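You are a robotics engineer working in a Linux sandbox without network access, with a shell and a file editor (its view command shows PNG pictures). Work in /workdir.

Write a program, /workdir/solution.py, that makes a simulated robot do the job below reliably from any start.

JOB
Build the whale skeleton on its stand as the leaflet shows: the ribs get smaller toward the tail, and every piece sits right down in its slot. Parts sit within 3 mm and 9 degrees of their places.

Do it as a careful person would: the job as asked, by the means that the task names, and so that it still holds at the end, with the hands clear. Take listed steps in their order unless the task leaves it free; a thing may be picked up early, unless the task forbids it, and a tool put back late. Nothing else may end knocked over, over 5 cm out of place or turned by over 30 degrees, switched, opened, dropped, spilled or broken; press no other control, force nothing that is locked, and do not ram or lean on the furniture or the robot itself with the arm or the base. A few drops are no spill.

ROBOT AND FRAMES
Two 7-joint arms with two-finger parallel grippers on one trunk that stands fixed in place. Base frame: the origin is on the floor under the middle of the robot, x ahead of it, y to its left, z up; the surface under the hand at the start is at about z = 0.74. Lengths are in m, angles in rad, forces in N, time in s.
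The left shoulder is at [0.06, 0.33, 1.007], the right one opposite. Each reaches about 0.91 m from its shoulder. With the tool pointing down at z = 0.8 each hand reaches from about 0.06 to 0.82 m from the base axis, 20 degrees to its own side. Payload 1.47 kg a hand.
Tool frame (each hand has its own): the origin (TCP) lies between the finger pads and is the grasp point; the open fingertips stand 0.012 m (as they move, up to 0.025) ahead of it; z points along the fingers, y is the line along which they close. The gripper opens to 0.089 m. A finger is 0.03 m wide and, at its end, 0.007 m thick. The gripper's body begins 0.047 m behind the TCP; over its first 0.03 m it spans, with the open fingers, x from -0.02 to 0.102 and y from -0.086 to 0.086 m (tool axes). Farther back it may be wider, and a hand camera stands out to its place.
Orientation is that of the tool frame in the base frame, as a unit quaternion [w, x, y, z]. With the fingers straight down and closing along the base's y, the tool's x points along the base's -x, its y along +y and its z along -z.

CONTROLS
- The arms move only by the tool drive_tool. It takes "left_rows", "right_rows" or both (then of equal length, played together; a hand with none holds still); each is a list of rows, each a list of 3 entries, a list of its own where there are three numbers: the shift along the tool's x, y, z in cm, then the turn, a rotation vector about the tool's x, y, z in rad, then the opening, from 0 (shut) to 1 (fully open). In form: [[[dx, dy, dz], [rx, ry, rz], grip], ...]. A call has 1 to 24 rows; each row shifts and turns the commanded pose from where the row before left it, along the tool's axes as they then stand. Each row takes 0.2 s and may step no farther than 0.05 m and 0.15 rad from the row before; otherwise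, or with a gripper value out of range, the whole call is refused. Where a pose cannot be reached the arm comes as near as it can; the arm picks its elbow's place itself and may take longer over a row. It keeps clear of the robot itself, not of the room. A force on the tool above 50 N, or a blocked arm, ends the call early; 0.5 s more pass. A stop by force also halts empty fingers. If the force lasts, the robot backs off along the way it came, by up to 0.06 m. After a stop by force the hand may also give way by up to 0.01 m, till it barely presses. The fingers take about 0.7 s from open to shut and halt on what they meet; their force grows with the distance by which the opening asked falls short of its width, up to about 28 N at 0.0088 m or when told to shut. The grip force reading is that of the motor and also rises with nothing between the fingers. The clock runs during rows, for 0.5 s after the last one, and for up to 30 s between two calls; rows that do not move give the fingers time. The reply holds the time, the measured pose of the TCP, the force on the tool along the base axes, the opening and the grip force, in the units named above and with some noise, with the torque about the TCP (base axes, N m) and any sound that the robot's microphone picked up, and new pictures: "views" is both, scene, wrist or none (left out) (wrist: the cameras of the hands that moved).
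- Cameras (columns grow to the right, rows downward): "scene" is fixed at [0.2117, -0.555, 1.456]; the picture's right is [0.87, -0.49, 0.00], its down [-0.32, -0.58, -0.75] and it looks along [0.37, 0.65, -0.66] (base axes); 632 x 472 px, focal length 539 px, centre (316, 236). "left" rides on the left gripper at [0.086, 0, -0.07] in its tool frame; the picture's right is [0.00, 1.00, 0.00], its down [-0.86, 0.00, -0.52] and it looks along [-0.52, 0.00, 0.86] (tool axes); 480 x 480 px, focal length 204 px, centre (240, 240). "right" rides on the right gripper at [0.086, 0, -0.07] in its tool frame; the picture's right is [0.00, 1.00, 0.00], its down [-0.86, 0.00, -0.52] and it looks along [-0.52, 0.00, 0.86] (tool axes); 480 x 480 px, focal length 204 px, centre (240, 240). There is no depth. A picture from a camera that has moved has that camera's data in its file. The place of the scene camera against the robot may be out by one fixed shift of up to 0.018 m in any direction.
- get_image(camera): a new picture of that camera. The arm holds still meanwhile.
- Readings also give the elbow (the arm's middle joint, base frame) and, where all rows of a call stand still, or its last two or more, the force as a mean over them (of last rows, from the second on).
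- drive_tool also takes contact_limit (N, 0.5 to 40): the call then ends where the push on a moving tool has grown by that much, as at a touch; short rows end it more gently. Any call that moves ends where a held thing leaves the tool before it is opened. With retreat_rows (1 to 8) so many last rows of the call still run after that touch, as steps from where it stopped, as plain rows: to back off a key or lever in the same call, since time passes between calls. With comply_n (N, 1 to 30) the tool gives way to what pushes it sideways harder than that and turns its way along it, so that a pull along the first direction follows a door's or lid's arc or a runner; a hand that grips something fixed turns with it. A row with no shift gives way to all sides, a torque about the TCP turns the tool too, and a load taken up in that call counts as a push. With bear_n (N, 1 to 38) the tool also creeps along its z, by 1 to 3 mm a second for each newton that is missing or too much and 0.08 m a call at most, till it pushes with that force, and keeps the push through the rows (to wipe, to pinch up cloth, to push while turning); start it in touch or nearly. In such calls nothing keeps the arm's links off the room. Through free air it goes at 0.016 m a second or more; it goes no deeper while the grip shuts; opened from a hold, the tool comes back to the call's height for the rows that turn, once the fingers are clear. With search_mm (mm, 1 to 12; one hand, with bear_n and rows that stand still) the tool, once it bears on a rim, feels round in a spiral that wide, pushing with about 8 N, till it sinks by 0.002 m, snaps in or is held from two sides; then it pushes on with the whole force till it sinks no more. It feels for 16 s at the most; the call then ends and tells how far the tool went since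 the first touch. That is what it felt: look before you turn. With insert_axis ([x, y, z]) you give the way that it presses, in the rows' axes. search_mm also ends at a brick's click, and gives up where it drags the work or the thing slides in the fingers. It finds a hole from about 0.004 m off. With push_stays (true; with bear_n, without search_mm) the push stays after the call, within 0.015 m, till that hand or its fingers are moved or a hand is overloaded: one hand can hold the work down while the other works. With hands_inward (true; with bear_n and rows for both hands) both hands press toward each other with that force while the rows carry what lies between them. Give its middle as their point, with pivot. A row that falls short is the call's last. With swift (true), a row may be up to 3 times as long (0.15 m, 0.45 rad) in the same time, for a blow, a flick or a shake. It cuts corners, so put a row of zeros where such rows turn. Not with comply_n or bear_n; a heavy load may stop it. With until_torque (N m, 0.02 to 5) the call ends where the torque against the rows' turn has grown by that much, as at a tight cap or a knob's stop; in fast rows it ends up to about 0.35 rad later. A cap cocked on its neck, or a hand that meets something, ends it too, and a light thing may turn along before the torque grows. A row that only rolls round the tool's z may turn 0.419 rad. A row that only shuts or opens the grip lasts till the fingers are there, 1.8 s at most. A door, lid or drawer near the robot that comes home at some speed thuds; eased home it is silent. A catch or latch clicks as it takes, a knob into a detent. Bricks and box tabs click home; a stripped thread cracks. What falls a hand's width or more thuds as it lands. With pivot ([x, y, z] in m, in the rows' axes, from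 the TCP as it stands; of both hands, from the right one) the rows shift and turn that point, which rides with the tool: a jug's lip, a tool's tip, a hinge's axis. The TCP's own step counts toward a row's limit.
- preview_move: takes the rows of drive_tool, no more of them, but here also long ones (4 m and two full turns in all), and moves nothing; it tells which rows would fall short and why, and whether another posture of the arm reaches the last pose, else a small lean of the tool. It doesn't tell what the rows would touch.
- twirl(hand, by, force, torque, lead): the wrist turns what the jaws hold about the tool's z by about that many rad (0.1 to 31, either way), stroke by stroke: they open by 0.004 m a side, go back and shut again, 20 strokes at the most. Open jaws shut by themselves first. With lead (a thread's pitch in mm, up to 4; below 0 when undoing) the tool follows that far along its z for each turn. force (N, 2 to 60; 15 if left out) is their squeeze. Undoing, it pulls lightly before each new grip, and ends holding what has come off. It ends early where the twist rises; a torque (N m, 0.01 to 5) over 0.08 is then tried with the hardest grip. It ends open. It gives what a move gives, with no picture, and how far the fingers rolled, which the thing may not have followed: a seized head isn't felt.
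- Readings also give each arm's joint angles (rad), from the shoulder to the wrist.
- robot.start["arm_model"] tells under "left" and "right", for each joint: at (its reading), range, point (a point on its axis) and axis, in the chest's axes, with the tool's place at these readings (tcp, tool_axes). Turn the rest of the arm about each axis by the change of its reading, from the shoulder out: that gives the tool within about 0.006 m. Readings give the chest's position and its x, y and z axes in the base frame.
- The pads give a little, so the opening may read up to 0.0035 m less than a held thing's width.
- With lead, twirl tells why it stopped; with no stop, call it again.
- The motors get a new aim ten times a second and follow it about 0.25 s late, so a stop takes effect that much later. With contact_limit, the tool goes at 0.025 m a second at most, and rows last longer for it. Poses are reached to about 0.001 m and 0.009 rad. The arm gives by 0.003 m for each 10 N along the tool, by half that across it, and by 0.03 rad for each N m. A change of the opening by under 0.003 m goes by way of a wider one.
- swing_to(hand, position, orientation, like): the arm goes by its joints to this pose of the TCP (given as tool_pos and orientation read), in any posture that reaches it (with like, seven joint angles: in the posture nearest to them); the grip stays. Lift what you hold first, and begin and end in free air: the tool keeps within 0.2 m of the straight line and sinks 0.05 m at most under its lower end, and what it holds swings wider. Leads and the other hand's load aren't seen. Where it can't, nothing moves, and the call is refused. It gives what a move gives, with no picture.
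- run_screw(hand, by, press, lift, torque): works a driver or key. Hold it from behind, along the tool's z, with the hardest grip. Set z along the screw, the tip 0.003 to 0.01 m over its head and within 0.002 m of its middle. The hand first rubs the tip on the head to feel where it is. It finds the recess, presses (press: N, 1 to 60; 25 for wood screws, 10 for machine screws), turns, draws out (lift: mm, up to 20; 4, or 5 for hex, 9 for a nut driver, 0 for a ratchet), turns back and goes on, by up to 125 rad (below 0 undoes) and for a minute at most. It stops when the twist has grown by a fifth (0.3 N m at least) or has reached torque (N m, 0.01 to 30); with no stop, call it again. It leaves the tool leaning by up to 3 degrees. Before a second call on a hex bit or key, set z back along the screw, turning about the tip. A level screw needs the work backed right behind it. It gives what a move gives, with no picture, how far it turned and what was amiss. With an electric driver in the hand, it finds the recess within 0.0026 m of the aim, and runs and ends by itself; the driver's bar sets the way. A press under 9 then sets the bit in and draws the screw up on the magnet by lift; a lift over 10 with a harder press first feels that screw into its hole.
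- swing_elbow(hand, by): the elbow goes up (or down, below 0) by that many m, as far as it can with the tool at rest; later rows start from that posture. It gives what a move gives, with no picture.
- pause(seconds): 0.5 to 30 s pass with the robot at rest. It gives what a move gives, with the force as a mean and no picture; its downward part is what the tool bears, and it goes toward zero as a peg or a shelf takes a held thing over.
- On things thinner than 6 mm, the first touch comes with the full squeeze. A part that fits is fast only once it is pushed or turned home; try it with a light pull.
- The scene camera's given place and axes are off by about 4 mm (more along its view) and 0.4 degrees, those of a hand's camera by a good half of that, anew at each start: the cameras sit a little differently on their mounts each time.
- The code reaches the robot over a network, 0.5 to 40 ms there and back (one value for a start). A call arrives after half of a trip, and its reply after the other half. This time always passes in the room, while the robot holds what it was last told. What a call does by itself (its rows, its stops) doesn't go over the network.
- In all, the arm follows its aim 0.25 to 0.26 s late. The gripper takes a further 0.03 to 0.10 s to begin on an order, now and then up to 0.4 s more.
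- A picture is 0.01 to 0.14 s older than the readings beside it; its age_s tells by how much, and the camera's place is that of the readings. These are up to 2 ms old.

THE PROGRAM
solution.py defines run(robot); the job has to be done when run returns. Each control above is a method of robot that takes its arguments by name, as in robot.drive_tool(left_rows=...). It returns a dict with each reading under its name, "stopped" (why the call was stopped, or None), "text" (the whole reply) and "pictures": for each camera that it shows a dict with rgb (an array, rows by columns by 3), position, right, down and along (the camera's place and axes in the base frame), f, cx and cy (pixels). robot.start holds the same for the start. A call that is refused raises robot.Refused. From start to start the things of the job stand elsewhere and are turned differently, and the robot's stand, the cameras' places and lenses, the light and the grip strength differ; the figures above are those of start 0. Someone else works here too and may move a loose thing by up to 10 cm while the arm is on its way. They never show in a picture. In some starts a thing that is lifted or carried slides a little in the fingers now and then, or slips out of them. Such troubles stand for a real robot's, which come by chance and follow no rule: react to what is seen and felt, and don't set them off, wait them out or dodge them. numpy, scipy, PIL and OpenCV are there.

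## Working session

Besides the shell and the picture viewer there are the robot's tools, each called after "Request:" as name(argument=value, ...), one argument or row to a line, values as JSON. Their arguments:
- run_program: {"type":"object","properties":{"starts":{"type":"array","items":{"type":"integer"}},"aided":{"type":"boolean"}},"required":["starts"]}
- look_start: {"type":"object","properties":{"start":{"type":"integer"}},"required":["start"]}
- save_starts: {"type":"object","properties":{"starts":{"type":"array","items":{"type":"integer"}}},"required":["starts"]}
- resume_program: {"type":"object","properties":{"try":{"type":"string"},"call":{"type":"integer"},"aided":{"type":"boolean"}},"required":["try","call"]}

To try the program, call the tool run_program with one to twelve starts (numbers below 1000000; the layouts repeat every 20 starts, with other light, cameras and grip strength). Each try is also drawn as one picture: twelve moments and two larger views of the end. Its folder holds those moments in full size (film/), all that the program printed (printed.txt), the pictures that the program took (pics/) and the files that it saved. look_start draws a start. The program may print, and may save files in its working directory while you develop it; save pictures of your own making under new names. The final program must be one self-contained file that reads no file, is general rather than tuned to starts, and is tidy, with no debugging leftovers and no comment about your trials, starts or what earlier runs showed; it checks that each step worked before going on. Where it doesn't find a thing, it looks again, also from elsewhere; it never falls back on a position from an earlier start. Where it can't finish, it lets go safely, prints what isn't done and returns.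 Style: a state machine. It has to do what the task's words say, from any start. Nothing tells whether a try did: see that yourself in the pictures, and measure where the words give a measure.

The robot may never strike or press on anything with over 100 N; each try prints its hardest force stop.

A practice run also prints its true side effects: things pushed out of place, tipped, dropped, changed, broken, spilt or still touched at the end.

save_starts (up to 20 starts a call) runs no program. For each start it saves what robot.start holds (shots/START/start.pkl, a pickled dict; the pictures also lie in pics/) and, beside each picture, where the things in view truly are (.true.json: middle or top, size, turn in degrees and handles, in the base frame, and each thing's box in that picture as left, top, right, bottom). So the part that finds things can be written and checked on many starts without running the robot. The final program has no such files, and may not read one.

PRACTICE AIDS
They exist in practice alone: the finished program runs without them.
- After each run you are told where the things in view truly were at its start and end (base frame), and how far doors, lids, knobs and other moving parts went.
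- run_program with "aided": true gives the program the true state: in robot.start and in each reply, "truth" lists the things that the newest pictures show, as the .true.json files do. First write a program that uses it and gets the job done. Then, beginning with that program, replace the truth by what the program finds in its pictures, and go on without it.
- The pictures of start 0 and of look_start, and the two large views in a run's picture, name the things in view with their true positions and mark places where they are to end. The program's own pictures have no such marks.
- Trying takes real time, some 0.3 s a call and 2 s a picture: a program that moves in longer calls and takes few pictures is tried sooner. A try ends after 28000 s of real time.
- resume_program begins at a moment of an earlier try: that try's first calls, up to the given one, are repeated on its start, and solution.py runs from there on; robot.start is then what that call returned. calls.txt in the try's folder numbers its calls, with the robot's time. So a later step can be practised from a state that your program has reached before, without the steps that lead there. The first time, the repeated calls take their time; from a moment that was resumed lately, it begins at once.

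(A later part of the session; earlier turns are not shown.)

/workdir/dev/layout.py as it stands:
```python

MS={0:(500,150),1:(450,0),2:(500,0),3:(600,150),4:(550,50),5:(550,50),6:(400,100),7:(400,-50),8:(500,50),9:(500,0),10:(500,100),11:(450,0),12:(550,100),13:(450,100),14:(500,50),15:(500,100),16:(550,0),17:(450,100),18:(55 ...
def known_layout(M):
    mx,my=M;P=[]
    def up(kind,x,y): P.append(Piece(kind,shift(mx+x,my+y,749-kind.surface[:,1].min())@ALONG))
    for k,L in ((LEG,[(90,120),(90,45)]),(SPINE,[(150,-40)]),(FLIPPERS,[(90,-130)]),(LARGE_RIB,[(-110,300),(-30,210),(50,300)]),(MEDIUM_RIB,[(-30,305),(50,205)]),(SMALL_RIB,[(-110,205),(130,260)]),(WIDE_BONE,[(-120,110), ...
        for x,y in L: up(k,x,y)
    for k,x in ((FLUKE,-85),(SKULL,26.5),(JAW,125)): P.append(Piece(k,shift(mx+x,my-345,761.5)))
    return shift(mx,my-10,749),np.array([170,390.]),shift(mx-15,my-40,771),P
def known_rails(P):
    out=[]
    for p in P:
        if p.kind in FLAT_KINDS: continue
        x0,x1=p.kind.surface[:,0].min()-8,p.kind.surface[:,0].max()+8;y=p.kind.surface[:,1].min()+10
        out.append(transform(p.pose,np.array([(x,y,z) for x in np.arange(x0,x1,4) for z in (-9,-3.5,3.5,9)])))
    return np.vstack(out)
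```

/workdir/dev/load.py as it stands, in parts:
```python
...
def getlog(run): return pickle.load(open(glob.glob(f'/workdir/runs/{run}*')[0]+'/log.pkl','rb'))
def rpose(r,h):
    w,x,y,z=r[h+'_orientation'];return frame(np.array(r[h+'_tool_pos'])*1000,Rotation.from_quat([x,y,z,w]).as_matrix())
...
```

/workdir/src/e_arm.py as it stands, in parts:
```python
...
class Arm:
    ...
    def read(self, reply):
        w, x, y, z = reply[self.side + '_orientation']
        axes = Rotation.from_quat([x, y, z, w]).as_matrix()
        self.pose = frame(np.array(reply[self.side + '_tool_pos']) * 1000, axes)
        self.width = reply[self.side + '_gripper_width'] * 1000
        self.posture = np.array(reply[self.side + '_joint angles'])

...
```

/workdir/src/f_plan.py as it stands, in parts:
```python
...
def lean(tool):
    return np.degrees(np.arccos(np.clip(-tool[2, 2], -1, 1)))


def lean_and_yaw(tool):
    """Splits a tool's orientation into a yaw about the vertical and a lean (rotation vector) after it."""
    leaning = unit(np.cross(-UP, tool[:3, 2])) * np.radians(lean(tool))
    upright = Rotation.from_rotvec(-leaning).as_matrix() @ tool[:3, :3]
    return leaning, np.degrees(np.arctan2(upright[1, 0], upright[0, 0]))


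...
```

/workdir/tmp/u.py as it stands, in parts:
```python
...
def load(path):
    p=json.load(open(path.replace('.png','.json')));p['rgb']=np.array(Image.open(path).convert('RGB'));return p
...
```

```bash
cd /workdir; grep -v "find_piece\|find_base" runs/014_start0/trace.txt | sed -n 28,150p | cut -c1-200
```

```text
      fit approach     leg        v2 s 0.77 n166  [ 0.13 -0.22 -0.01] [ 0.04  0.05 -0.13]
[64 122s] grip 
[69 128s] lift 
    pic 71 l [590.9 196.4 878. ] err [ 0.94  1.   -0.5 ] w5.1 | held true-model [ 0.33 -0.38 -0.11] tilt 0
      fit see_held     leg        v1 s 0.49 n95   [-0.03  0.01 -0.16] [-0.14  0.04  0.03]
[71 130s] carry 
[72 134s] align 
    pic 73 l [485.7 174.8 892.4] err [0.93 1.41 0.25] w4.9 | held true-model [-0.46  0.01  0.32] tilt 0
      fit see_held     leg        v1 s 0.58 n68   [0.   0.02 0.33] [-0.01  0.01  0.  ]
      fit follow_stand base       v1 s 0.70 n470  [ 0.14  0.04 -0.01] [ 0.   -0.    0.08]
[76 137s] insert 
    ledge (12,) MISS held-seat [ 1.73 -0.21  9.93] goal-seat [1.59 0.29]
    ledge (12,) MISS held-seat [1.54 3.26 9.63] goal-seat [1.59 2.39]
    ledge (12,) MISS held-seat [-0.74 -3.12  8.33] goal-seat [-0.11 -2.21]
   !! SETBACK the piece does not go in -> align tcp [484.6 174.1 887.9] q [   9.    2.   11.  128.   -1.   49. -159.]
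[89 201s] align 
    pic 90 l [484.6 174.1 887.9] err [-0.2   2.9  -4.57] w5.0 | held true-model [-0.7  -0.36  4.16] tilt 0
      fit see_held     leg        v1 s 0.53 n89   [-0.13 -0.11  0.96] [-0.42 -0.38 -0.09]
      fit follow_stand base       v1 s 0.67 n476  [ 0.05  0.14 -0.01] [ 0.   -0.    0.03]
[92 203s] insert 
    ledge (12,) ok held-seat [-0.53  0.    7.48] goal-seat [0. 0.]
[98 211s] verify 
    pic 99 l [484.7 174.8 926.3] err [-0.25  1.01 -0.57] w10.6
      fit follow_stand base       v1 s 0.65 n463  [-0.12 -0.09 -0.  ] [ 0.   -0.    0.08]
      fit fit_seated   leg        v1 s-0.16 n93   [-0.09 -0.07  0.17] [ 0.8  -0.24  0.35]
[99 211s] examine 
    pic 103 l [466.  202.6 869.6] err [-1.61 -0.29 -1.31] w10.6
    pic 107 l [451.2 223.7 894.4] err [-1.04 -0.34 -1.15] w10.6
    pic 109 l [467.9 142.7 871.3] err [ 0.29 -1.3   0.39] w10.6
      fit follow_stand base       v3 s 0.56 n1513 [-0.   -0.17 -0.01] [ 0.    0.   -0.08]
      fit fit_seated   leg        v3 s-0.20 n290  [-0.24 -0.09  2.5 ] [ 0.92 -0.63  0.48]
      fit fit_seated   leg        v3 s-0.18 n203  [ -1.35  -0.83 -17.59] [ 0.94 -6.86  4.59]
   !! SETBACK the front leg is not in its seat -> seek tcp [467.9 142.7 871.3] q [ 23.   3.   2. 130.  -1.  47. -95.]
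[109 231s] seek 
    pic 113 l [523.4 204.3 933.7] err [ 0.53  0.13 -0.22] w10.6
    pic 117 l [477.  222.4 933.5] err [ 0.01  0.54 -0.42] w10.6
    pic 119 l [416.6 152.7 933.3] err [ 0.13  0.29 -0.62] w10.6
    pic 123 l [446.5 143.3 933. ] err [ 0.15  0.92 -0.92] w10.6
    pic 127 l [492.2 125.4 934.1] err [-0.03  0.71  0.18] w10.6
    pic 131 l [531.5 155.5 934.1] err [ 1.   -0.09  0.18] w10.6
    pic 135 l [495.9 114.8 863.4] err [ 1.19  0.61 -0.66] w10.6
    pic 139 l [478.   85.6 865. ] err [0.31 1.9  0.94] w10.6
    pic 143 l [492.9 128.3 864.9] err [1.01 0.81 0.84] w10.6
    pic 147 l [486.5 119.4 864.8] err [-0.15 -0.03  0.74] w10.6
      fit seek         leg        v8 s 0.72 n1270 [ 0.06 -0.13 -0.01] [-0.04  0.5   0.02]
[147 287s] choose 
[147 287s] find_stand 
    pic 151 l [433.8 125.1 965.7] err [0.29 0.34 0.16] w10.6
    pic 154 l [449.6  74.4 965.8] err [ 0.01 -0.43  0.26] w10.6
      fit follow_stand base       v2 s 0.71 n728  [-0.36  0.27 -0.  ] [ 0.   -0.   -0.27]
[154 300s] choose 
[154 300s] approach front leg
      left cost 5.58 lean 15 75 yaw -79 -90 w 20 open 34 tool [  0.    93.98 -26.06] at [493.36 120.71 774.05]
    pic 157 l [508.7  52.9 847.7] err [ 1.18 -0.32 -0.55] w33.9
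      fit approach     leg        v1 s 0.52 n119  [ 0.37 -0.68 -0.13] [-0.06 -0.04 -0.11]
[157 305s] grip 
[160 309s] lift 
    pic 162 l [504.8  66.9 819.2] err [ 0.01  1.62 -0.7 ] w19.8 | held true-model [ 3.58  0.5  -0.24] tilt 90
      fit see_held     leg        v1 s 0.22 n98   [-0.07  0.05 -0.44] [-0.05  0.18 -0.22]
      fit see_held     leg        v1 s 0.25 n105  [-0.38  0.   -0.32] [-0.09  0.27 -0.44]
[162 311s] carry 
[163 316s] align 
    pic 164 l [484.9 199.  890.4] err [ 0.35 -0.15  1.17] w19.8 | held true-model [ 0.13 -0.45 -0.55] tilt 0
      fit see_held     leg        v1 s 0.53 n104  [-0.    0.01  0.26] [-0.    0.03 -0.01]
      fit follow_stand base       v1 s 1.00 n144  [ 0.1   0.13 -0.  ] [ 0.   -0.    0.02]
[165 318s] insert 
    ledge (12,) MISS held-seat [ 0.18 -1.91  9.27] goal-seat [-0.26 -1.62]
    ledge (12,) MISS held-seat [-1.82  3.79  5.64] goal-seat [-1.56  3.98]
    ledge (12,) ok held-seat [ 0.01 -1.62  5.91] goal-seat [-0. -2.]
[179 368s] verify 
    pic 180 l [484.7 197.9 920.1] err [ 0.05  0.38 -0.83] w25.9
      fit follow_stand base       v1 s 0.90 n180  [ 0.37 -0.33 -0.  ] [ 0.    0.   -0.08]
      fit fit_seated   leg        v1 s 0.82 n80   [-0.15  0.2  -1.4 ] [0.5  0.05 0.12]
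[180 368s] choose 
[180 368s] find_stand 
    pic 184 l [434.2 125.  965.9] err [0.65 0.18 0.36] w25.9
    pic 187 l [449.9  75.  965.9] err [0.26 0.1  0.36] w25.9
      fit follow_stand base       v2 s 0.70 n888  [ 0.03  0.22 -0.  ] [ 0.    0.   -0.08]
[187 384s] choose 
[187 384s] approach rear leg
      left cost 0.28 lean 0 0 yaw -91 180 w 5 open 19 tool [ 0.   97.07  0.  ] at [589.65 270.69 799.03]
    pic 190 l [519.7 271.1 934. ] err [-0.1  -0.27  0.94] w18.9
    pic 192 l [588.9 270.3 908.3] err [-0.9  -0.45  0.33] w18.9
      fit approach     leg        v2 s 0.79 n164  [ 0.22 -0.17 -0.03] [0.07 0.05 0.21]
[192 394s] grip 
[195 399s] lift 
    pic 197 l [590.1 269.9 877.6] err [ 0.1 -0.2  0.2] w5.2 | held true-model [-0.11 -0.48  0.44] tilt 0
      fit see_held     leg        v1 s 0.50 n115  [ 0.01  0.01 -0.05] [0.05 0.12 0.  ]
[197 400s] carry 
[198 404s] align 
    pic 199 l [485.   46.9 890.9] err [ 0.72 -0.64 -0.48] w4.8 | held true-model [-0.43  0.    0.09] tilt 0
      fit see_held     leg        v1 s 0.61 n66   [-0.01  0.03  0.01] [-0.02 -0.02  0.  ]
      fit follow_stand base       v1 s 0.61 n645  [0.13 0.61 0.01] [ 0.    0.   -0.07]
[200 406s] insert 
    ledge (12,) ok held-seat [-0.64 -1.96 -0.09] goal-seat [-1.6  -1.42]
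[207 419s] verify 
    pic 208 l [484.6  45.6 918. ] err [ 1.8  -1.1   0.88] w10.9
      fit follow_stand base       v1 s 0.67 n610  [ 0.2  -0.38  0.02] [0.   0.   0.24]
      fit fit_seated   leg        v1 s 0.70 n69   [ 0.04 -0.1   0.32] [ 0.39  0.86 -0.05]
[208 419s] choose 
[208 419s] find_stand 
    pic 212 l [433.9 125.1 965.7] err [ 0.17 -0.18  0.13] w10.9
    pic 215 l [450.5  75.5 965.9] err [0.69 0.15 0.33] w10.9
      fit follow_stand base       v2 s 0.67 n1007 [ 0.16 -0.33 -0.  ] [0.   0.   0.12]
[215 434s] choose 
[215 434s] approach spine
      left cost 0.34 lean 0 0 yaw -90 -90 w 5 open 19 tool [ 6.   28.07  0.  ] at [649.67 116.17 770.28]
    pic 218 l [579.9 116.2 866.8] err [ 0.37 -0.17 -0.23] w18.5
    pic 220 l [650.2 117.9 841.8] err [ 0.67  1.47 -0.36] w18.5
      fit approach     spine      v2 s 0.78 n824  [ 0.13 -0.36 -0.08] [0.19 0.39 0.11]
[220 446s] grip 
[224 452s] lift 
    pic 226 l [649.5 114.9 812.5] err [-0.41 -0.6   0.3 ] w4.6 | held true-model [-0.37  0.91  0.7 ] tilt 0
      fit see_held     spine      v1 s 0.72 n362  [-0.48 -0.11 -0.4 ] [-0.    0.23 -0.01]
[226 454s] carry 
[227 458s] align 
    pic 228 l [483.5 115.1 913.6] err [-1.6  -0.25 -0.12] w4.6 | held true-model [ 0.48  0.32 -0.15] tilt 0
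      fit see_held     spine      v1 s 0.42 n361  [ 0.01  0.03 -0.09] [-0.   -0.09  0.05]
      fit follow_stand base       v1 s 0.94 n362  [-0.39 -0.21 -0.  ] [0.   0.   0.05]
[230 460s] insert 
    ledge (20,) ok held-seat [ 1.43 -0.08 15.98] goal-seat [0. 0.]
    ledge (8,) MISS held-seat [ 2.15 -0.65  6.33] goal-seat [0. 0.]
    ledge (8,) ok held-seat [2.79 0.69 6.22] goal-seat [-0.  2.]
```

```bash
cd /workdir; for s in 1 2 5 8; do echo == $s; grep -n "SETBACK\|MISS\|approach .* \(leg\|rib\|spine\|bone\|piece\)\|approach spine" runs/014_start$s/trace.txt | grep -v "fit " | head -24 | cut -c1-170; done
```

```text
== 1
54:[58 95s] approach front leg
80:[90 177s] approach rear leg
106:[118 226s] approach spine
135:[152 272s] approach large rib in notch 2
161:[182 312s] approach large rib in notch 3
183:[206 346s] approach large rib in notch 4
205:[230 383s] approach medium rib in notch 5
227:[252 417s] approach medium rib in notch 6
249:[277 454s] approach small rib in notch 7
271:[303 493s] approach small rib in notch 8
284:   !! SETBACK the stand is not where it was -> put_back tcp [434.9 -84.8 948.3] q [ 18.  21.  36.  97. -13.  66. 147.]
302:   !! SETBACK the spine is not level -> press_spine tcp [443.5   3.7 981.7] q [ 45.   6.  -5. 107.   1.  67. 130.]
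320:   !! SETBACK the spine is not level -> press_spine tcp [439.1   3.9 981.8] q [ 45.   5.  -5. 109.   1.  66. 115.]
338:   !! SETBACK the spine is not level -> press_spine tcp [434.3   4.5 981.4] q [ 43.   4.  -2. 109.   0.  66. 131.]
357:[421 692s] approach small rib in notch 8
361:   !! SETBACK the piece is not where it was -> seek tcp [331.3 205.5 868. ] q [ 24. -26.   1. 159.   0.  47.  25.]
385:   !! SETBACK no missing piece is here -> choose tcp [392.  214.4 934.7] q [ 17. -21.   2. 143.   1.  58.   4.]
410:   !! SETBACK no missing piece is here -> choose tcp [516.7 -33.2 935.4] q [38. 23.  0. 92. -0. 65. 24.]
435:   !! SETBACK no missing piece is here -> choose tcp [511.7 209.2 934.6] q [ 14.   2.   1. 121.   0.  58.  30.]
448:   !! SETBACK no missing piece is here -> choose tcp [ 516.2 -275.8  934.4] q [ 10.   0.  -4. 122.   0.  58.  36.]
473:   !! SETBACK no missing piece is here -> choose tcp [508.4 -12.3 935.1] q [ 32.  17.   3. 101.  -1.  63.  21.]
498:   !! SETBACK no missing piece is here -> choose tcp [514.1 202.2 933.7] q [ 17.   3.  -1. 120.   0.  58.  30.]
511:   !! SETBACK no missing piece is here -> choose tcp [ 512.6 -280.4  933.2] q [  7.  -1.  -1. 123.  -0.  57.  21.]
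536:   !! SETBACK no missing piece is here -> choose tcp [514.4 -30.8 933.6] q [ 31.  16.   3. 102.  -1.  62.  19.]
== 2
54:[58 93s] approach front leg
80:[90 175s] approach rear leg
106:[120 220s] approach spine
135:[154 272s] approach large rib in notch 2
161:[180 309s] approach large rib in notch 3
183:[202 341s] approach large rib in notch 4
199:    ledge (10,) MISS held-seat [ 0.33 -0.01  9.21] goal-seat [-0.01 -0.02]
200:    ledge (10,) MISS held-seat [0.83 2.69 9.91] goal-seat [-0.02  1.98]
207:[232 385s] approach medium rib in notch 5
229:[257 422s] approach medium rib in notch 6
251:[281 458s] approach small rib in notch 7
273:[306 496s] approach small rib in notch 8
287:   !! SETBACK the stand is not where it was -> put_back tcp [484.7 -86.1 949.7] q [ 22.  27.  28.  87. -13.  69. 143.]
297:[332 545s] approach small rib in notch 8
301:   !! SETBACK the piece is not where it was -> seek tcp [382.3 206.2 870.1] q [ 21. -16.  -0. 151.  -0.  45.  21.]
323:[372 610s] approach small rib in notch 8
325:   !! SETBACK the arm fell short -> blocked tcp [ 283.2  184.2 1059. ] q [-24. -40.  92. 111. -22.  49.  87.]
328:[379 628s] approach small rib in notch 8
330:   !! SETBACK the arm fell short -> blocked tcp [ 279.   188.3 1089.3] q [-23. -40.  91. 108. -22.  52.  85.]
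332:   !! SETBACK the arm fell short -> blocked tcp [ 279.2  188.2 1090.4] q [-23. -40.  90. 108. -22.  52.  85.]
334:   !! SETBACK the arm fell short -> blocked tcp [ 279.3  188.2 1090.3] q [-23. -40.  90. 108. -22.  52.  85.]
336:   !! SETBACK the arm fell short -> blocked tcp [ 279.1  188.1 1091.2] q [-23. -40.  90. 108. -22.  52.  84.]
338:   !! SETBACK the arm fell short -> blocked tcp [ 279.1  188.1 1091.2] q [-23. -40.  90. 108. -22.  52.  84.]
340:   !! SETBACK the arm fell short -> blocked tcp [ 279.2  188.1 1091.2] q [-23. -40.  90. 108. -22.  52.  84.]
== 5
54:[61 94s] approach front leg
80:[91 160s] approach rear leg
106:[120 201s] approach spine
135:[152 253s] approach large rib in notch 2
161:[180 290s] approach large rib in notch 3
183:[204 324s] approach large rib in notch 4
196:   !! SETBACK the stand is not where it was -> put_back tcp [535.3  36.  945.3] q [ -3.  23.  40.  97. -16.  66. 132.]
214:   !! SETBACK the spine is not level -> press_spine tcp [551.3  51.1 982.1] q [31. 18. -1. 92.  0. 70. 89.]
232:   !! SETBACK the spine is not level -> press_spine tcp [534.7  58.1 980.9] q [30. 14. -0. 97.  0. 69. 90.]
250:   !! SETBACK the spine is not level -> press_spine tcp [544.3  52.9 981.8] q [ 31.  17.  -2.  94.   1.  70. 104.]
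268:   !! SETBACK the spine is not level -> press_spine tcp [542.3  55.4 981.2] q [31. 16. -1. 94.  1. 70. 89.]
286:   !! SETBACK the spine is not level -> press_spine tcp [533.1  54.8 981.8] q [ 33.  14.  -3.  96.   1.  69. 105.]
304:   !! SETBACK the spine is not level -> press_spine tcp [544.1  55.4 981.3] q [32. 16. -3. 94.  1. 69. 89.]
322:   !! SETBACK the spine is not level -> press_spine tcp [538.9  56.4 982. ] q [31. 15. -1. 95.  0. 69. 89.]
340:   !! SETBACK the spine is not level -> press_spine tcp [538.8  56.3 980.8] q [31. 15. -1. 96.  0. 69. 89.]
358:   !! SETBACK the spine is not level -> press_spine tcp [542.4  53.9 981.6] q [ 32.  16.  -2.  94.   1.  70. 119.]
377:[476 782s] approach large rib in notch 4
381:   !! SETBACK the piece is not where it was -> seek tcp [449.5 350.  901.8] q [ 10.   1. -13. 125.  -1.  69.  -2.]
399:   !! SETBACK no grasp brings the piece to its place -> give_up tcp [400.9 348.8 845.5] q [ -4. -13.   1. 153.   0.  40. -18.]
== 8
54:[58 91s] approach front leg
80:[84 147s] approach rear leg
106:[109 184s] approach spine
135:[139 225s] approach large rib in notch 2
161:[163 258s] approach large rib in notch 3
183:[185 290s] approach large rib in notch 4
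196:   !! SETBACK the stand is not where it was -> put_back tcp [485.   37.7 946. ] q [-21.  19.  61. 108. -19.  64. 138.]
214:   !! SETBACK the spine is not level -> press_spine tcp [493.1  53.5 981.5] q [ 35.   8.  -2. 105.   0.  67. 122.]
232:   !! SETBACK the spine is not level -> press_spine tcp [501.6  51.3 982. ] q [ 36.  10.  -4. 103.   1.  68.  92.]
250:   !! SETBACK the spine is not level -> press_spine tcp [491.7  53.9 981.4] q [ 36.   8.  -3. 105.   0.  67. 122.]
268:   !! SETBACK the spine is not level -> press_spine tcp [490.1  53.5 981.1] q [ 36.   7.  -3. 106.   0.  67. 122.]
286:   !! SETBACK the spine is not level -> press_spine tcp [502.5  51.2 980.8] q [ 32.  10.   1. 103.  -0.  67.  92.]
304:   !! SETBACK the spine is not level -> press_spine tcp [480.   55.7 981.3] q [ 38.   6.  -5. 108.   1.  67. 108.]
322:   !! SETBACK the spine is not level -> press_spine tcp [478.7  55.8 980.9] q [ 38.   5.  -5. 108.   0.  66. 108.]
340:   !! SETBACK the spine is not level -> press_spine tcp [491.7  54.6 982.1] q [ 35.   8.  -3. 105.   0.  67. 122.]
358:   !! SETBACK the spine is not level -> press_spine tcp [500.   51.9 981. ] q [ 34.   9.  -2. 104.   0.  67.  92.]
377:[449 735s] approach large rib in notch 4
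381:   !! SETBACK the piece is not where it was -> seek tcp [381.6 351.5 901.8] q [ -3. -24.  -1. 152.   0.  52.  -4.]
402:   !! SETBACK no grasp brings the piece to its place -> give_up tcp [351.6 347.6 846.1] q [ -3. -24.  -0. 162.  -0.  42.  -3.]
```

```bash
cd /workdir; cat > tmp/x2.py <<'E'
exec(open('/workdir/dev/load.py').read())
import sys
run=sys.argv[1];lo,hi=int(sys.argv[2]),int(sys.argv[3])
log,_=getlog(run)
for i in range(lo,hi+1):
    n,kw,r,_t=log[i]
    if n=='get_image': print(i,'pic');continue
    if isinstance(r,str): print(i,n,'REFUSED',r);continue
    side=kw.get('hand') or [k for k in kw if 'rows' in k][0][:-5]
    rows=kw.get(side+'_rows',[])
    P=rpose(r,side)
    extra=[l for l in r['text'].split('\n') if not l.startswith(('t:','left_','right_','chest','left j','right j'))]
    print(i,n,len(rows),'sum',np.round(np.sum([x[0] for x in rows],0)*10,1) if rows else '',{k:v for k,v in kw.items() if 'rows' not in k and k not in('like','position','orientation')},f"t{r['t']}",P[:3,3],'yaw %.1f lean %.1f'%(lean_and_yaw(P)[1],lean(P)),'F',r[side+'_force'],'w',r[side+'_gripper_width'],'q',np.round(np.degrees(r[side+'_joint angles']),1),' '.join(extra)[:400])
E
python3 tmp/x2.py 014_start0 72 99; echo; python3 tmp/x2.py 014_start0 199 207
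```

```text
72 drive_tool 18 sum [ 77.7  57.8 -13.9] {} t134.0 [485.7 174.8 892.4] yaw 180.0 lean 0.4 F [0.8, -0.3, -0.1] w 0.0049 q [  10.2    2.1   10.   127.6   -0.8   50.2 -159.3] 
73 pic
74 drive_tool 2 sum [-0.1  0.   6.7] {} t135.2 [485.8 173.7 886.2] yaw 180.0 lean 0.4 F [-1.0, 0.3, -0.2] w 0.0049 q [  10.3    2.8   10.1  127.9   -1.    49.2 -159.1] 
75 drive_tool 2 sum [ 0.7 -0.2  0.5] {} t136.1 [485.8 173.8 886.2] yaw -179.5 lean 0.4 F [0.8, 0.1, 0.1] w 0.0049 q [  10.3    2.8   10.1  127.9   -1.    49.2 -158.6] 
76 drive_tool 2 sum [ 0.7 -0.3  0.5] {} t137.0 [484.3 173.6 884.9] yaw -179.5 lean 0.3 F [-0.3, 0.0, 0.0] w 0.0049 q [  10.2    3.1   10.1  127.7   -0.5   49.7 -158.9] 
77 drive_tool 2 sum [0. 0. 0.] {'contact_limit': 4} t138.0 [484.3 173.6 885. ] yaw -179.5 lean 0.3 F [0.4, -0.7, 0.0] w 0.0049 q [  10.2    3.1   10.1  127.7   -0.5   49.7 -158.9] 
78 drive_tool 6 sum [ 0. -0.  9.] {'contact_limit': 4} t139.4 [484.9 173.4 880.7] yaw -179.5 lean 0.3 F [0.0, 1.3, -0.4] w 0.0049 q [  10.2    3.6   10.1  127.9   -0.6   49.  -158.8] stopped in row 5 (left hand): the force on the tool changed by as much as was asked; the commanded pose now lies on the row's line, as far along as the tool got
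79 drive_tool 2 sum [0. 0. 0.] {'bear_n': 6, 'search_mm': 3, 'insert_axis': [0.0025667591379684505, -0.0011336578139094465, 0.9999960632759948]} t156.6 [486.5 173.7 878.4] yaw -179.3 lean 0.3 F [1.6, -0.9, 6.4] w 0.0049 q [   9.9    3.7   10.3  128.3   -0.8   47.8 -158.7] the left tool went since the first touch: [0.0014, 0.0005, -0.0023]
80 drive_tool 4 sum [-0.  -0.  -7.1] {} t157.9 [485.4 175.9 881.7] yaw 179.5 lean 0.3 F [-0.1, 0.1, 0.3] w 0.0045 q [   9.8    3.3   10.2  128.    -0.8   49.  -159.8] 
81 drive_tool 2 sum [ 1.6  1.7 -0. ] {'contact_limit': 4} t158.8 [483.5 177.1 881.6] yaw 179.7 lean 0.3 F [0.0, -0.2, 0.5] w 0.0045 q [   9.7    2.9   10.2  128.5   -0.7   48.9 -160. ] 
82 drive_tool 6 sum [ 0. -0.  9.] {'contact_limit': 4} t159.9 [483.7 176.9 879.7] yaw 179.7 lean 0.3 F [0.3, 0.5, 0.3] w 0.0045 q [   9.7    3.2   10.2  128.6   -0.7   48.5 -159.9] stopped in row 3 (left hand): the force on the tool changed by as much as was asked; the commanded pose now lies on the row's line, as far along as the tool got
83 drive_tool 2 sum [0. 0. 0.] {'bear_n': 6, 'search_mm': 3, 'insert_axis': [0.0025667591379684505, -0.0011336578139094465, 0.9999960632759948]} t177.1 [486.5 175.8 878.1] yaw 178.7 lean 0.6 F [0.1, 2.3, 5.0] w 0.0054 q [   9.7    3.8   10.5  128.1   -1.8   48.3 -160. ] the left tool went since the first touch: [0.0025, -0.0005, -0.0015]
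84 drive_tool 4 sum [-0.   0.1 -7.4] {} t178.4 [485.3 173.6 882.3] yaw -179.2 lean 0.6 F [-0.2, -0.5, -0.1] w 0.005 q [   9.6    3.4   10.5  127.8   -0.2   49.2 -158.9] 
85 drive_tool 3 sum [ 1.6 -4.4 -0. ] {'contact_limit': 4} t179.6 [483.3 170.3 882.2] yaw -179.2 lean 0.6 F [-0.2, -1.0, 0.2] w 0.005 q [   9.8    3.3   10.8  127.9   -0.2   49.2 -158.5] 
86 drive_tool 6 sum [ 0. -0.  9.] {'contact_limit': 4} t181.1 [484.4 170.1 878.4] yaw -179.2 lean 0.6 F [-0.7, 0.6, 0.3] w 0.005 q [   9.8    3.9   10.8  127.9   -0.4   48.6 -158.3] stopped in row 5 (left hand): the force on the tool changed by as much as was asked; the commanded pose now lies on the row's line, as far along as the tool got
87 drive_tool 2 sum [0. 0. 0.] {'bear_n': 6, 'search_mm': 3, 'insert_axis': [0.0025667591379684505, -0.0011336578139094465, 0.9999960632759948]} t198.2 [484.8 171.2 876.8] yaw -178.2 lean 0.5 F [-1.6, -0.9, 7.0] w 0.005 q [   9.4    4.    10.9  128.2   -0.3   48.1 -157.6] the left tool went since the first touch: [0.0002, 0.0016, -0.0015]
88 drive_tool 4 sum [ 0.  -0.  -8.7] {} t199.6 [484.5 174.  880.9] yaw 179.5 lean 0.5 F [-0.6, 0.2, 0.3] w 0.005 q [   9.5    3.1   11.   128.5   -1.4   48.3 -159.1] 
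89 drive_tool 4 sum [-0.  0. -7.] {} t200.9 [484.6 174.1 887.9] yaw 179.5 lean 0.5 F [0.0, 0.1, -0.1] w 0.005 q [   9.4    2.4   11.   128.    -1.2   49.4 -159.3] 
90 pic
91 drive_tool 2 sum [-0.1  2.6  6.1] {} t202.0 [485.  176.5 882.2] yaw 179.7 lean 0.4 F [-0.4, -0.5, 0.1] w 0.005 q [   9.2    3.3   10.8  128.    -0.8   49.3 -160. ] 
92 drive_tool 2 sum [ 0.  -2.  -3.2] {} t203.0 [484.8 173.9 885.6] yaw -180.0 lean 0.6 F [0.0, -0.1, 0.1] w 0.005 q [   9.2    3.1   10.9  127.5   -0.2   49.9 -159.8] 
93 drive_tool 2 sum [0. 0. 0.] {'contact_limit': 4} t203.9 [484.9 173.9 885.7] yaw -180.0 lean 0.6 F [-0.3, 0.0, 0.5] w 0.005 q [   9.2    3.1   10.9  127.5   -0.2   49.9 -159.8] 
94 drive_tool 6 sum [-0.1  0.   9. ] {'contact_limit': 4} t205.6 [484.5 174.  876.9] yaw 180.0 lean 0.6 F [-0.1, 0.4, 0.5] w 0.005 q [   9.2    3.8   10.9  128.3   -0.4   48.4 -159.7] 
95 drive_tool 7 sum [-0.1  0.  11. ] {'contact_limit': 4} t206.7 [484.5 173.9 876.9] yaw -180.0 lean 0.6 F [0.0, -0.6, 1.1] w 0.005 q [   9.2    3.9   10.9  128.2   -0.4   48.4 -159.7] stopped in row 3 (left hand): the force on the tool changed by as much as was asked; the commanded pose now lies on the row's line, as far along as the tool got
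96 drive_tool 1 sum [0. 0. 0.] {} t207.6 [484.9 175.  876.8] yaw -180.0 lean 0.6 F [-0.2, -0.3, -0.6] w 0.0106 q [   9.1    3.9   10.8  128.2   -0.4   48.5 -159.8] 
97 drive_tool 8 sum [  0.2  -0.1 -28. ] {} t209.8 [485.4 174.9 904.2] yaw -180.0 lean 0.6 F [0.3, -0.1, 0.1] w 0.0106 q [   9.1    1.5   10.9  126.1    0.2   52.9 -160.2] 
98 drive_tool 3 sum [  0.2  -0.1 -22. ] {} t210.9 [484.7 174.8 926.3] yaw 180.0 lean 0.5 F [-0.5, 0.4, 0.2] w 0.0106 q [   9.    -0.4   10.9  124.3    0.6   56.5 -160.5] 
99 pic

199 pic
200 drive_tool 2 sum [-0.1  0.6  7. ] {} t405.5 [484.3  47.5 884.5] yaw 179.7 lean 0.3 F [-0.4, -0.6, 0.5] w 0.0048 q [  27.8   13.     6.2  114.9   -1.9   52.3 -145.3] 
201 drive_tool 2 sum [0. 0. 0.] {'contact_limit': 4} t406.5 [484.3  47.5 884.6] yaw 179.7 lean 0.3 F [0.3, 0.4, -0.6] w 0.0048 q [  27.8   13.     6.2  114.9   -1.9   52.3 -145.3] 
202 drive_tool 6 sum [-0. -0.  9.] {'contact_limit': 4} t408.1 [485.5  48.2 879.1] yaw 179.7 lean 0.3 F [0.2, 0.3, 1.9] w 0.0048 q [  27.7   13.6    6.2  115.2   -2.    51.6 -145.3] stopped in row 6 (left hand): the force on the tool changed by as much as was asked; the commanded pose now lies on the row's line, as far along as the tool got
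203 drive_tool 2 sum [0. 0. 0.] {'bear_n': 6, 'search_mm': 3, 'insert_axis': [-0.003916487593661613, -0.003542586736562036, 0.9999860555002501]} t413.3 [482.8  46.7 867.3] yaw 179.8 lean 0.4 F [-0.5, 0.7, 1.3] w 0.0048 q [  27.6   14.     6.6  116.9   -2.3   48.9 -144.8] the left tool went since the first touch: [-0.003, -0.0008, -0.0119] stopped in row 2 (left hand): it sank and bears again, or is held from two sides; the commanded pose is now the measured one
204 drive_tool 3 sum [0.  0.  2.9] {'contact_limit': 4} t414.6 [483.4  46.5 867.3] yaw 179.7 lean 0.3 F [0.6, -0.4, 1.5] w 0.0048 q [  27.6   14.5    6.6  116.1   -2.3   49.7 -144.8] stopped in row 3 (left hand): the force on the tool changed by as much as was asked; the commanded pose now lies on the row's line, as far along as the tool got
205 drive_tool 1 sum [0. 0. 0.] {} t415.5 [483.3  46.5 867.2] yaw 179.7 lean 0.3 F [-0.1, 0.6, -0.9] w 0.0109 q [  27.6   14.5    6.6  116.1   -2.3   49.7 -144.8] 
206 drive_tool 8 sum [ -0.2  -0.  -28. ] {} t417.6 [484.   45.7 895. ] yaw 179.7 lean 0.2 F [-0.3, -1.0, 0.2] w 0.0109 q [  27.3   12.3    7.   114.1   -1.9   53.9 -145.1] 
207 drive_tool 3 sum [ -0.1  -0.  -22. ] {} t418.8 [484.6  45.6 918. ] yaw 179.7 lean 0.2 F [-0.1, -0.4, 0.0] w 0.0109 q [  27.1   10.7    7.2  112.1   -1.7   57.4 -145.2] 
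```

```bash
cd /workdir; grep -v "find_piece\|find_base" runs/014_start0/trace.txt | sed -n 150,200p | cut -c1-200; for s in 1 2 5 6 8; do echo == $s; grep "ledge" runs/014_start$s/trace.txt | head -30| cut -c1-170; done
```

```text
    ledge (8,) ok held-seat [2.79 0.69 6.22] goal-seat [-0.  2.]
[241 475s] verify 
    pic 242 l [486.9 116.6 939. ] err [ 2.17 -0.58  3.38] w10.8 | spine [0.486, 0.118, 0.867] tilt 6
      fit follow_stand base       v1 s 0.44 n701  [-0.09 -0.06  0.  ] [0.   0.   0.06]
      fit fit_seated   spine      v1 s 0.54 n333  [1.55 0.06 0.84] [0.01 0.34 0.93]
[242 475s] choose 
[242 475s] find_stand 
    pic 246 l [433.2 125.  965.5] err [-0.21  0.32 -0.07] w10.8 | spine [0.486, 0.118, 0.867] tilt 6
    pic 250 l [449.4  74.5 966.3] err [-0.09 -0.25  0.73] w10.8 | spine [0.486, 0.118, 0.867] tilt 6
      fit follow_stand base       v2 s 0.31 n1971 [0.02 1.09 0.  ] [-0.   -0.    0.69]
      fit dip          spine      v2 s 0.69 n1087 [1.25 0.91 0.22] [-5.27 -0.49  0.4 ]
      fit dip          spine      v2 s 0.14 n1062 [-0.35 -0.01 -0.05] [-1.46 -0.07  0.09]
   !! SETBACK the spine is not level -> press_spine tcp [449.4  74.5 966.3] q [  40.   -4.   -1.  124.  -17.   56. -102.]
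[250 490s] press_spine 
[258 506s] choose 
[258 506s] find_stand 
    pic 262 l [433.5 126.4 965.4] err [ 0.07  0.63 -0.17] w0.1 | spine [0.486, 0.12, 0.867] tilt 6
    pic 266 l [449.5  76.3 966. ] err [-0.01  0.46  0.43] w0.1 | spine [0.486, 0.12, 0.867] tilt 6
      fit follow_stand base       v2 s 0.28 n1995 [-0.08  0.13  0.01] [-0.   -0.    0.32]
      fit dip          spine      v2 s 0.43 n1093 [1.79 0.41 0.32] [-4.93 -0.14  0.23]
      fit dip          spine      v2 s 0.12 n1074 [-0.4   0.03 -0.02] [-1.04 -0.07  0.17]
   !! SETBACK the spine is not level -> press_spine tcp [449.5  76.3 966. ] q [  41.   -5.   -2.  125.  -17.   56. -102.]
[266 523s] press_spine 
[274 539s] choose 
[274 539s] find_stand 
    pic 278 l [433.2 126.1 965.1] err [-0.15  0.2  -0.48] w0.1 | spine [0.486, 0.12, 0.867] tilt 6
    pic 282 l [449.6  76.1 965.7] err [0.17 0.13 0.12] w0.1 | spine [0.486, 0.12, 0.867] tilt 6
      fit follow_stand base       v2 s 0.28 n1991 [ 0.36 -0.09  0.01] [-0.    0.    0.15]
      fit dip          spine      v2 s 0.47 n1085 [1.6  0.84 0.33] [-4.67 -0.25  0.38]
      fit dip          spine      v2 s 0.12 n1070 [-0.52 -0.02 -0.07] [-1.05 -0.16  0.07]
   !! SETBACK the spine is not level -> press_spine tcp [449.6  76.1 965.7] q [  43.   -5.   -4.  125.  -17.   56. -101.]
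[282 555s] press_spine 
[290 572s] choose 
[290 572s] find_stand 
    pic 294 l [433.4 126.2 965.7] err [-0.31  0.39  0.11] w0.1 | spine [0.486, 0.12, 0.867] tilt 6
    pic 298 l [449.6  75.3 966.2] err [-0.19 -0.58  0.61] w0.1 | spine [0.486, 0.12, 0.867] tilt 6
      fit follow_stand base       v2 s 0.28 n1989 [-0.18 -0.01  0.01] [-0.   -0.    0.03]
      fit dip          spine      v2 s 0.48 n1081 [1.67 0.51 0.3 ] [-4.32 -0.29  0.6 ]
      fit dip          spine      v2 s 0.13 n1072 [-0.64  0.06 -0.07] [-1.17 -0.11  0.02]
   !! SETBACK the spine is not level -> press_spine tcp [449.6  75.3 966.2] q [  42.   -5.   -3.  124.  -17.   56. -102.]
[298 588s] press_spine 
[306 605s] choose 
[306 605s] find_stand 
    pic 310 l [433.4 126.4 965.5] err [-0.13  0.6  -0.1 ] w0.1 | spine [0.486, 0.12, 0.867] tilt 6
    pic 314 l [449.5  75.9 966.1] err [-0.11  0.03  0.5 ] w0.1 | spine [0.486, 0.12, 0.867] tilt 6
      fit follow_stand base       v2 s 0.27 n1991 [-0.02  0.04  0.01] [-0. -0.  0.]
      fit dip          spine      v2 s 0.47 n1086 [1.85 0.63 0.35] [-4.54 -0.24  0.45]
      fit dip          spine      v2 s 0.12 n1071 [-0.35  0.14 -0.02] [-1.08 -0.07  0.12]
   !! SETBACK the spine is not level -> press_spine tcp [449.5  75.9 966.1] q [  41.   -5.   -2.  124.  -17.   56. -102.]
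[314 621s] press_spine 
[322 638s] choose 
== 1
    ledge (12,) ok held-seat [ 2.2   0.24 -1.87] goal-seat [2.14 0.41]
    ledge (12,) ok held-seat [ 1.31 -0.92 -0.06] goal-seat [ 1.14 -3.8 ]
    ledge (20,) ok held-seat [-1.16  0.31 15.66] goal-seat [0. 0.]
    ledge (8,) ok held-seat [-0.56 -0.29  2.76] goal-seat [0. 0.]
    ledge (24,) ok held-seat [-0.74 -0.23 19.65] goal-seat [ 0.   -0.01]
    ledge (10,) ok held-seat [-0.14 -0.53  5.35] goal-seat [ 0.   -0.01]
    ledge (24,) ok held-seat [ 0.45 -0.16 20.17] goal-seat [-0.    0.09]
    ledge (10,) ok held-seat [0.25 0.04 5.39] goal-seat [-0.    0.09]
    ledge (24,) ok held-seat [-0.15 -0.21 19.82] goal-seat [0.   0.05]
    ledge (10,) ok held-seat [0.29 0.94 6.13] goal-seat [0.   0.05]
    ledge (24,) ok held-seat [ 0.47  0.36 20.23] goal-seat [-0.01  0.03]
    ledge (10,) ok held-seat [0.47 0.56 6.43] goal-seat [-0.01  0.03]
    ledge (24,) ok held-seat [-0.38 -1.34 20.46] goal-seat [-0.03  0.01]
    ledge (10,) ok held-seat [-0.68  0.06  6.66] goal-seat [-0.03  0.01]
    ledge (24,) ok held-seat [-0.26  0.94 20.64] goal-seat [-0.01  0.  ]
    ledge (10,) ok held-seat [-0.28  0.44  5.94] goal-seat [-0.01  0.  ]
== 2
    ledge (12,) ok held-seat [ 1.47  0.41 -0.94] goal-seat [1.95 0.93]
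    ledge (12,) ok held-seat [-0.69  0.17 10.27] goal-seat [0. 0.]
    ledge (20,) ok held-seat [-0.56 -0.19 16.89] goal-seat [0. 0.]
    ledge (8,) ok held-seat [-0.36 -0.19  4.39] goal-seat [0. 0.]
    ledge (24,) ok held-seat [ 0.57 -0.72 19.41] goal-seat [ 0.05 -0.06]
    ledge (10,) ok held-seat [ 0.37 -0.62  5.21] goal-seat [ 0.05 -0.06]
    ledge (24,) ok held-seat [ 0.52 -0.31 19.82] goal-seat [ 0.04 -0.08]
    ledge (10,) ok held-seat [ 0.11 -0.11  5.32] goal-seat [ 0.04 -0.08]
    ledge (24,) ok held-seat [ 0.73  0.49 19.21] goal-seat [-0.01 -0.02]
    ledge (10,) MISS held-seat [ 0.33 -0.01  9.21] goal-seat [-0.01 -0.02]
    ledge (10,) MISS held-seat [0.83 2.69 9.91] goal-seat [-0.02  1.98]
    ledge (10,) ok held-seat [ 1.13 -1.21  5.41] goal-seat [-0.01 -2.02]
    ledge (24,) ok held-seat [-0.65 -1.02 20.71] goal-seat [ 0.03 -0.  ]
    ledge (10,) ok held-seat [-1.15  0.48  5.81] goal-seat [ 0.03 -0.  ]
    ledge (24,) ok held-seat [-1.39  0.07 19.9 ] goal-seat [ 0.02 -0.02]
    ledge (10,) ok held-seat [-0.83 -0.68  4.99] goal-seat [ 0.02 -0.02]
    ledge (24,) ok held-seat [-0.72  0.3  20.73] goal-seat [ 0.   -0.01]
    ledge (10,) ok held-seat [0.28 0.3  7.13] goal-seat [ 0.   -0.01]
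== 5
    ledge (12,) ok held-seat [-0.58 -0.23  0.11] goal-seat [-0.99 -0.47]
    ledge (12,) ok held-seat [-0.02 -0.14  8.68] goal-seat [0. 0.]
    ledge (20,) ok held-seat [ 0.78 -0.83 16.25] goal-seat [0. 0.]
    ledge (8,) ok held-seat [-1.52 -1.13  3.05] goal-seat [0. 0.]
    ledge (24,) ok held-seat [-1.51 -0.24 20.47] goal-seat [-0.04 -0.01]
    ledge (10,) ok held-seat [0.09 0.06 6.17] goal-seat [-0.04 -0.01]
    ledge (24,) ok held-seat [ 0.36 -1.4  19.68] goal-seat [-0.1   0.01]
    ledge (10,) ok held-seat [ 0.96 -0.1   4.18] goal-seat [-0.1   0.01]
== 6
    ledge (12,) ok held-seat [-0.08  0.05  8.48] goal-seat [0. 0.]
    ledge (12,) ok held-seat [ 0.33 -1.2   0.13] goal-seat [ 1.55 -0.75]
    ledge (20,) ok held-seat [-0.13  1.07 15.95] goal-seat [0. 0.]
    ledge (8,) ok held-seat [ 0.17 -0.03  3.75] goal-seat [0. 0.]
    ledge (24,) ok held-seat [ 0.15  0.9  18.5 ] goal-seat [-0.09 -0.  ]
    ledge (10,) ok held-seat [-0.05  0.7   5.  ] goal-seat [-0.09 -0.  ]
    ledge (24,) ok held-seat [ 0.12  0.77 20.14] goal-seat [0.01 0.02]
    ledge (10,) ok held-seat [ 0.42 -0.33  5.74] goal-seat [0.01 0.02]
== 8
    ledge (12,) ok held-seat [ 0.47 -0.58  7.45] goal-seat [0. 0.]
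    ledge (12,) ok held-seat [ 0.74 -0.4   7.95] goal-seat [0. 0.]
    ledge (20,) ok held-seat [ 0.06  0.07 16.28] goal-seat [0. 0.]
    ledge (8,) ok held-seat [-0.04  0.17  3.98] goal-seat [0. 0.]
    ledge (24,) ok held-seat [-0.02  0.49 20.51] goal-seat [ 0.04 -0.03]
    ledge (10,) ok held-seat [0.38 0.29 5.71] goal-seat [ 0.04 -0.03]
    ledge (24,) ok held-seat [ 0.27 -0.42 19.71] goal-seat [-0.04 -0.11]
    ledge (10,) ok held-seat [ 0.11 -0.47  5.7 ] goal-seat [-0.04 -0.11]
```

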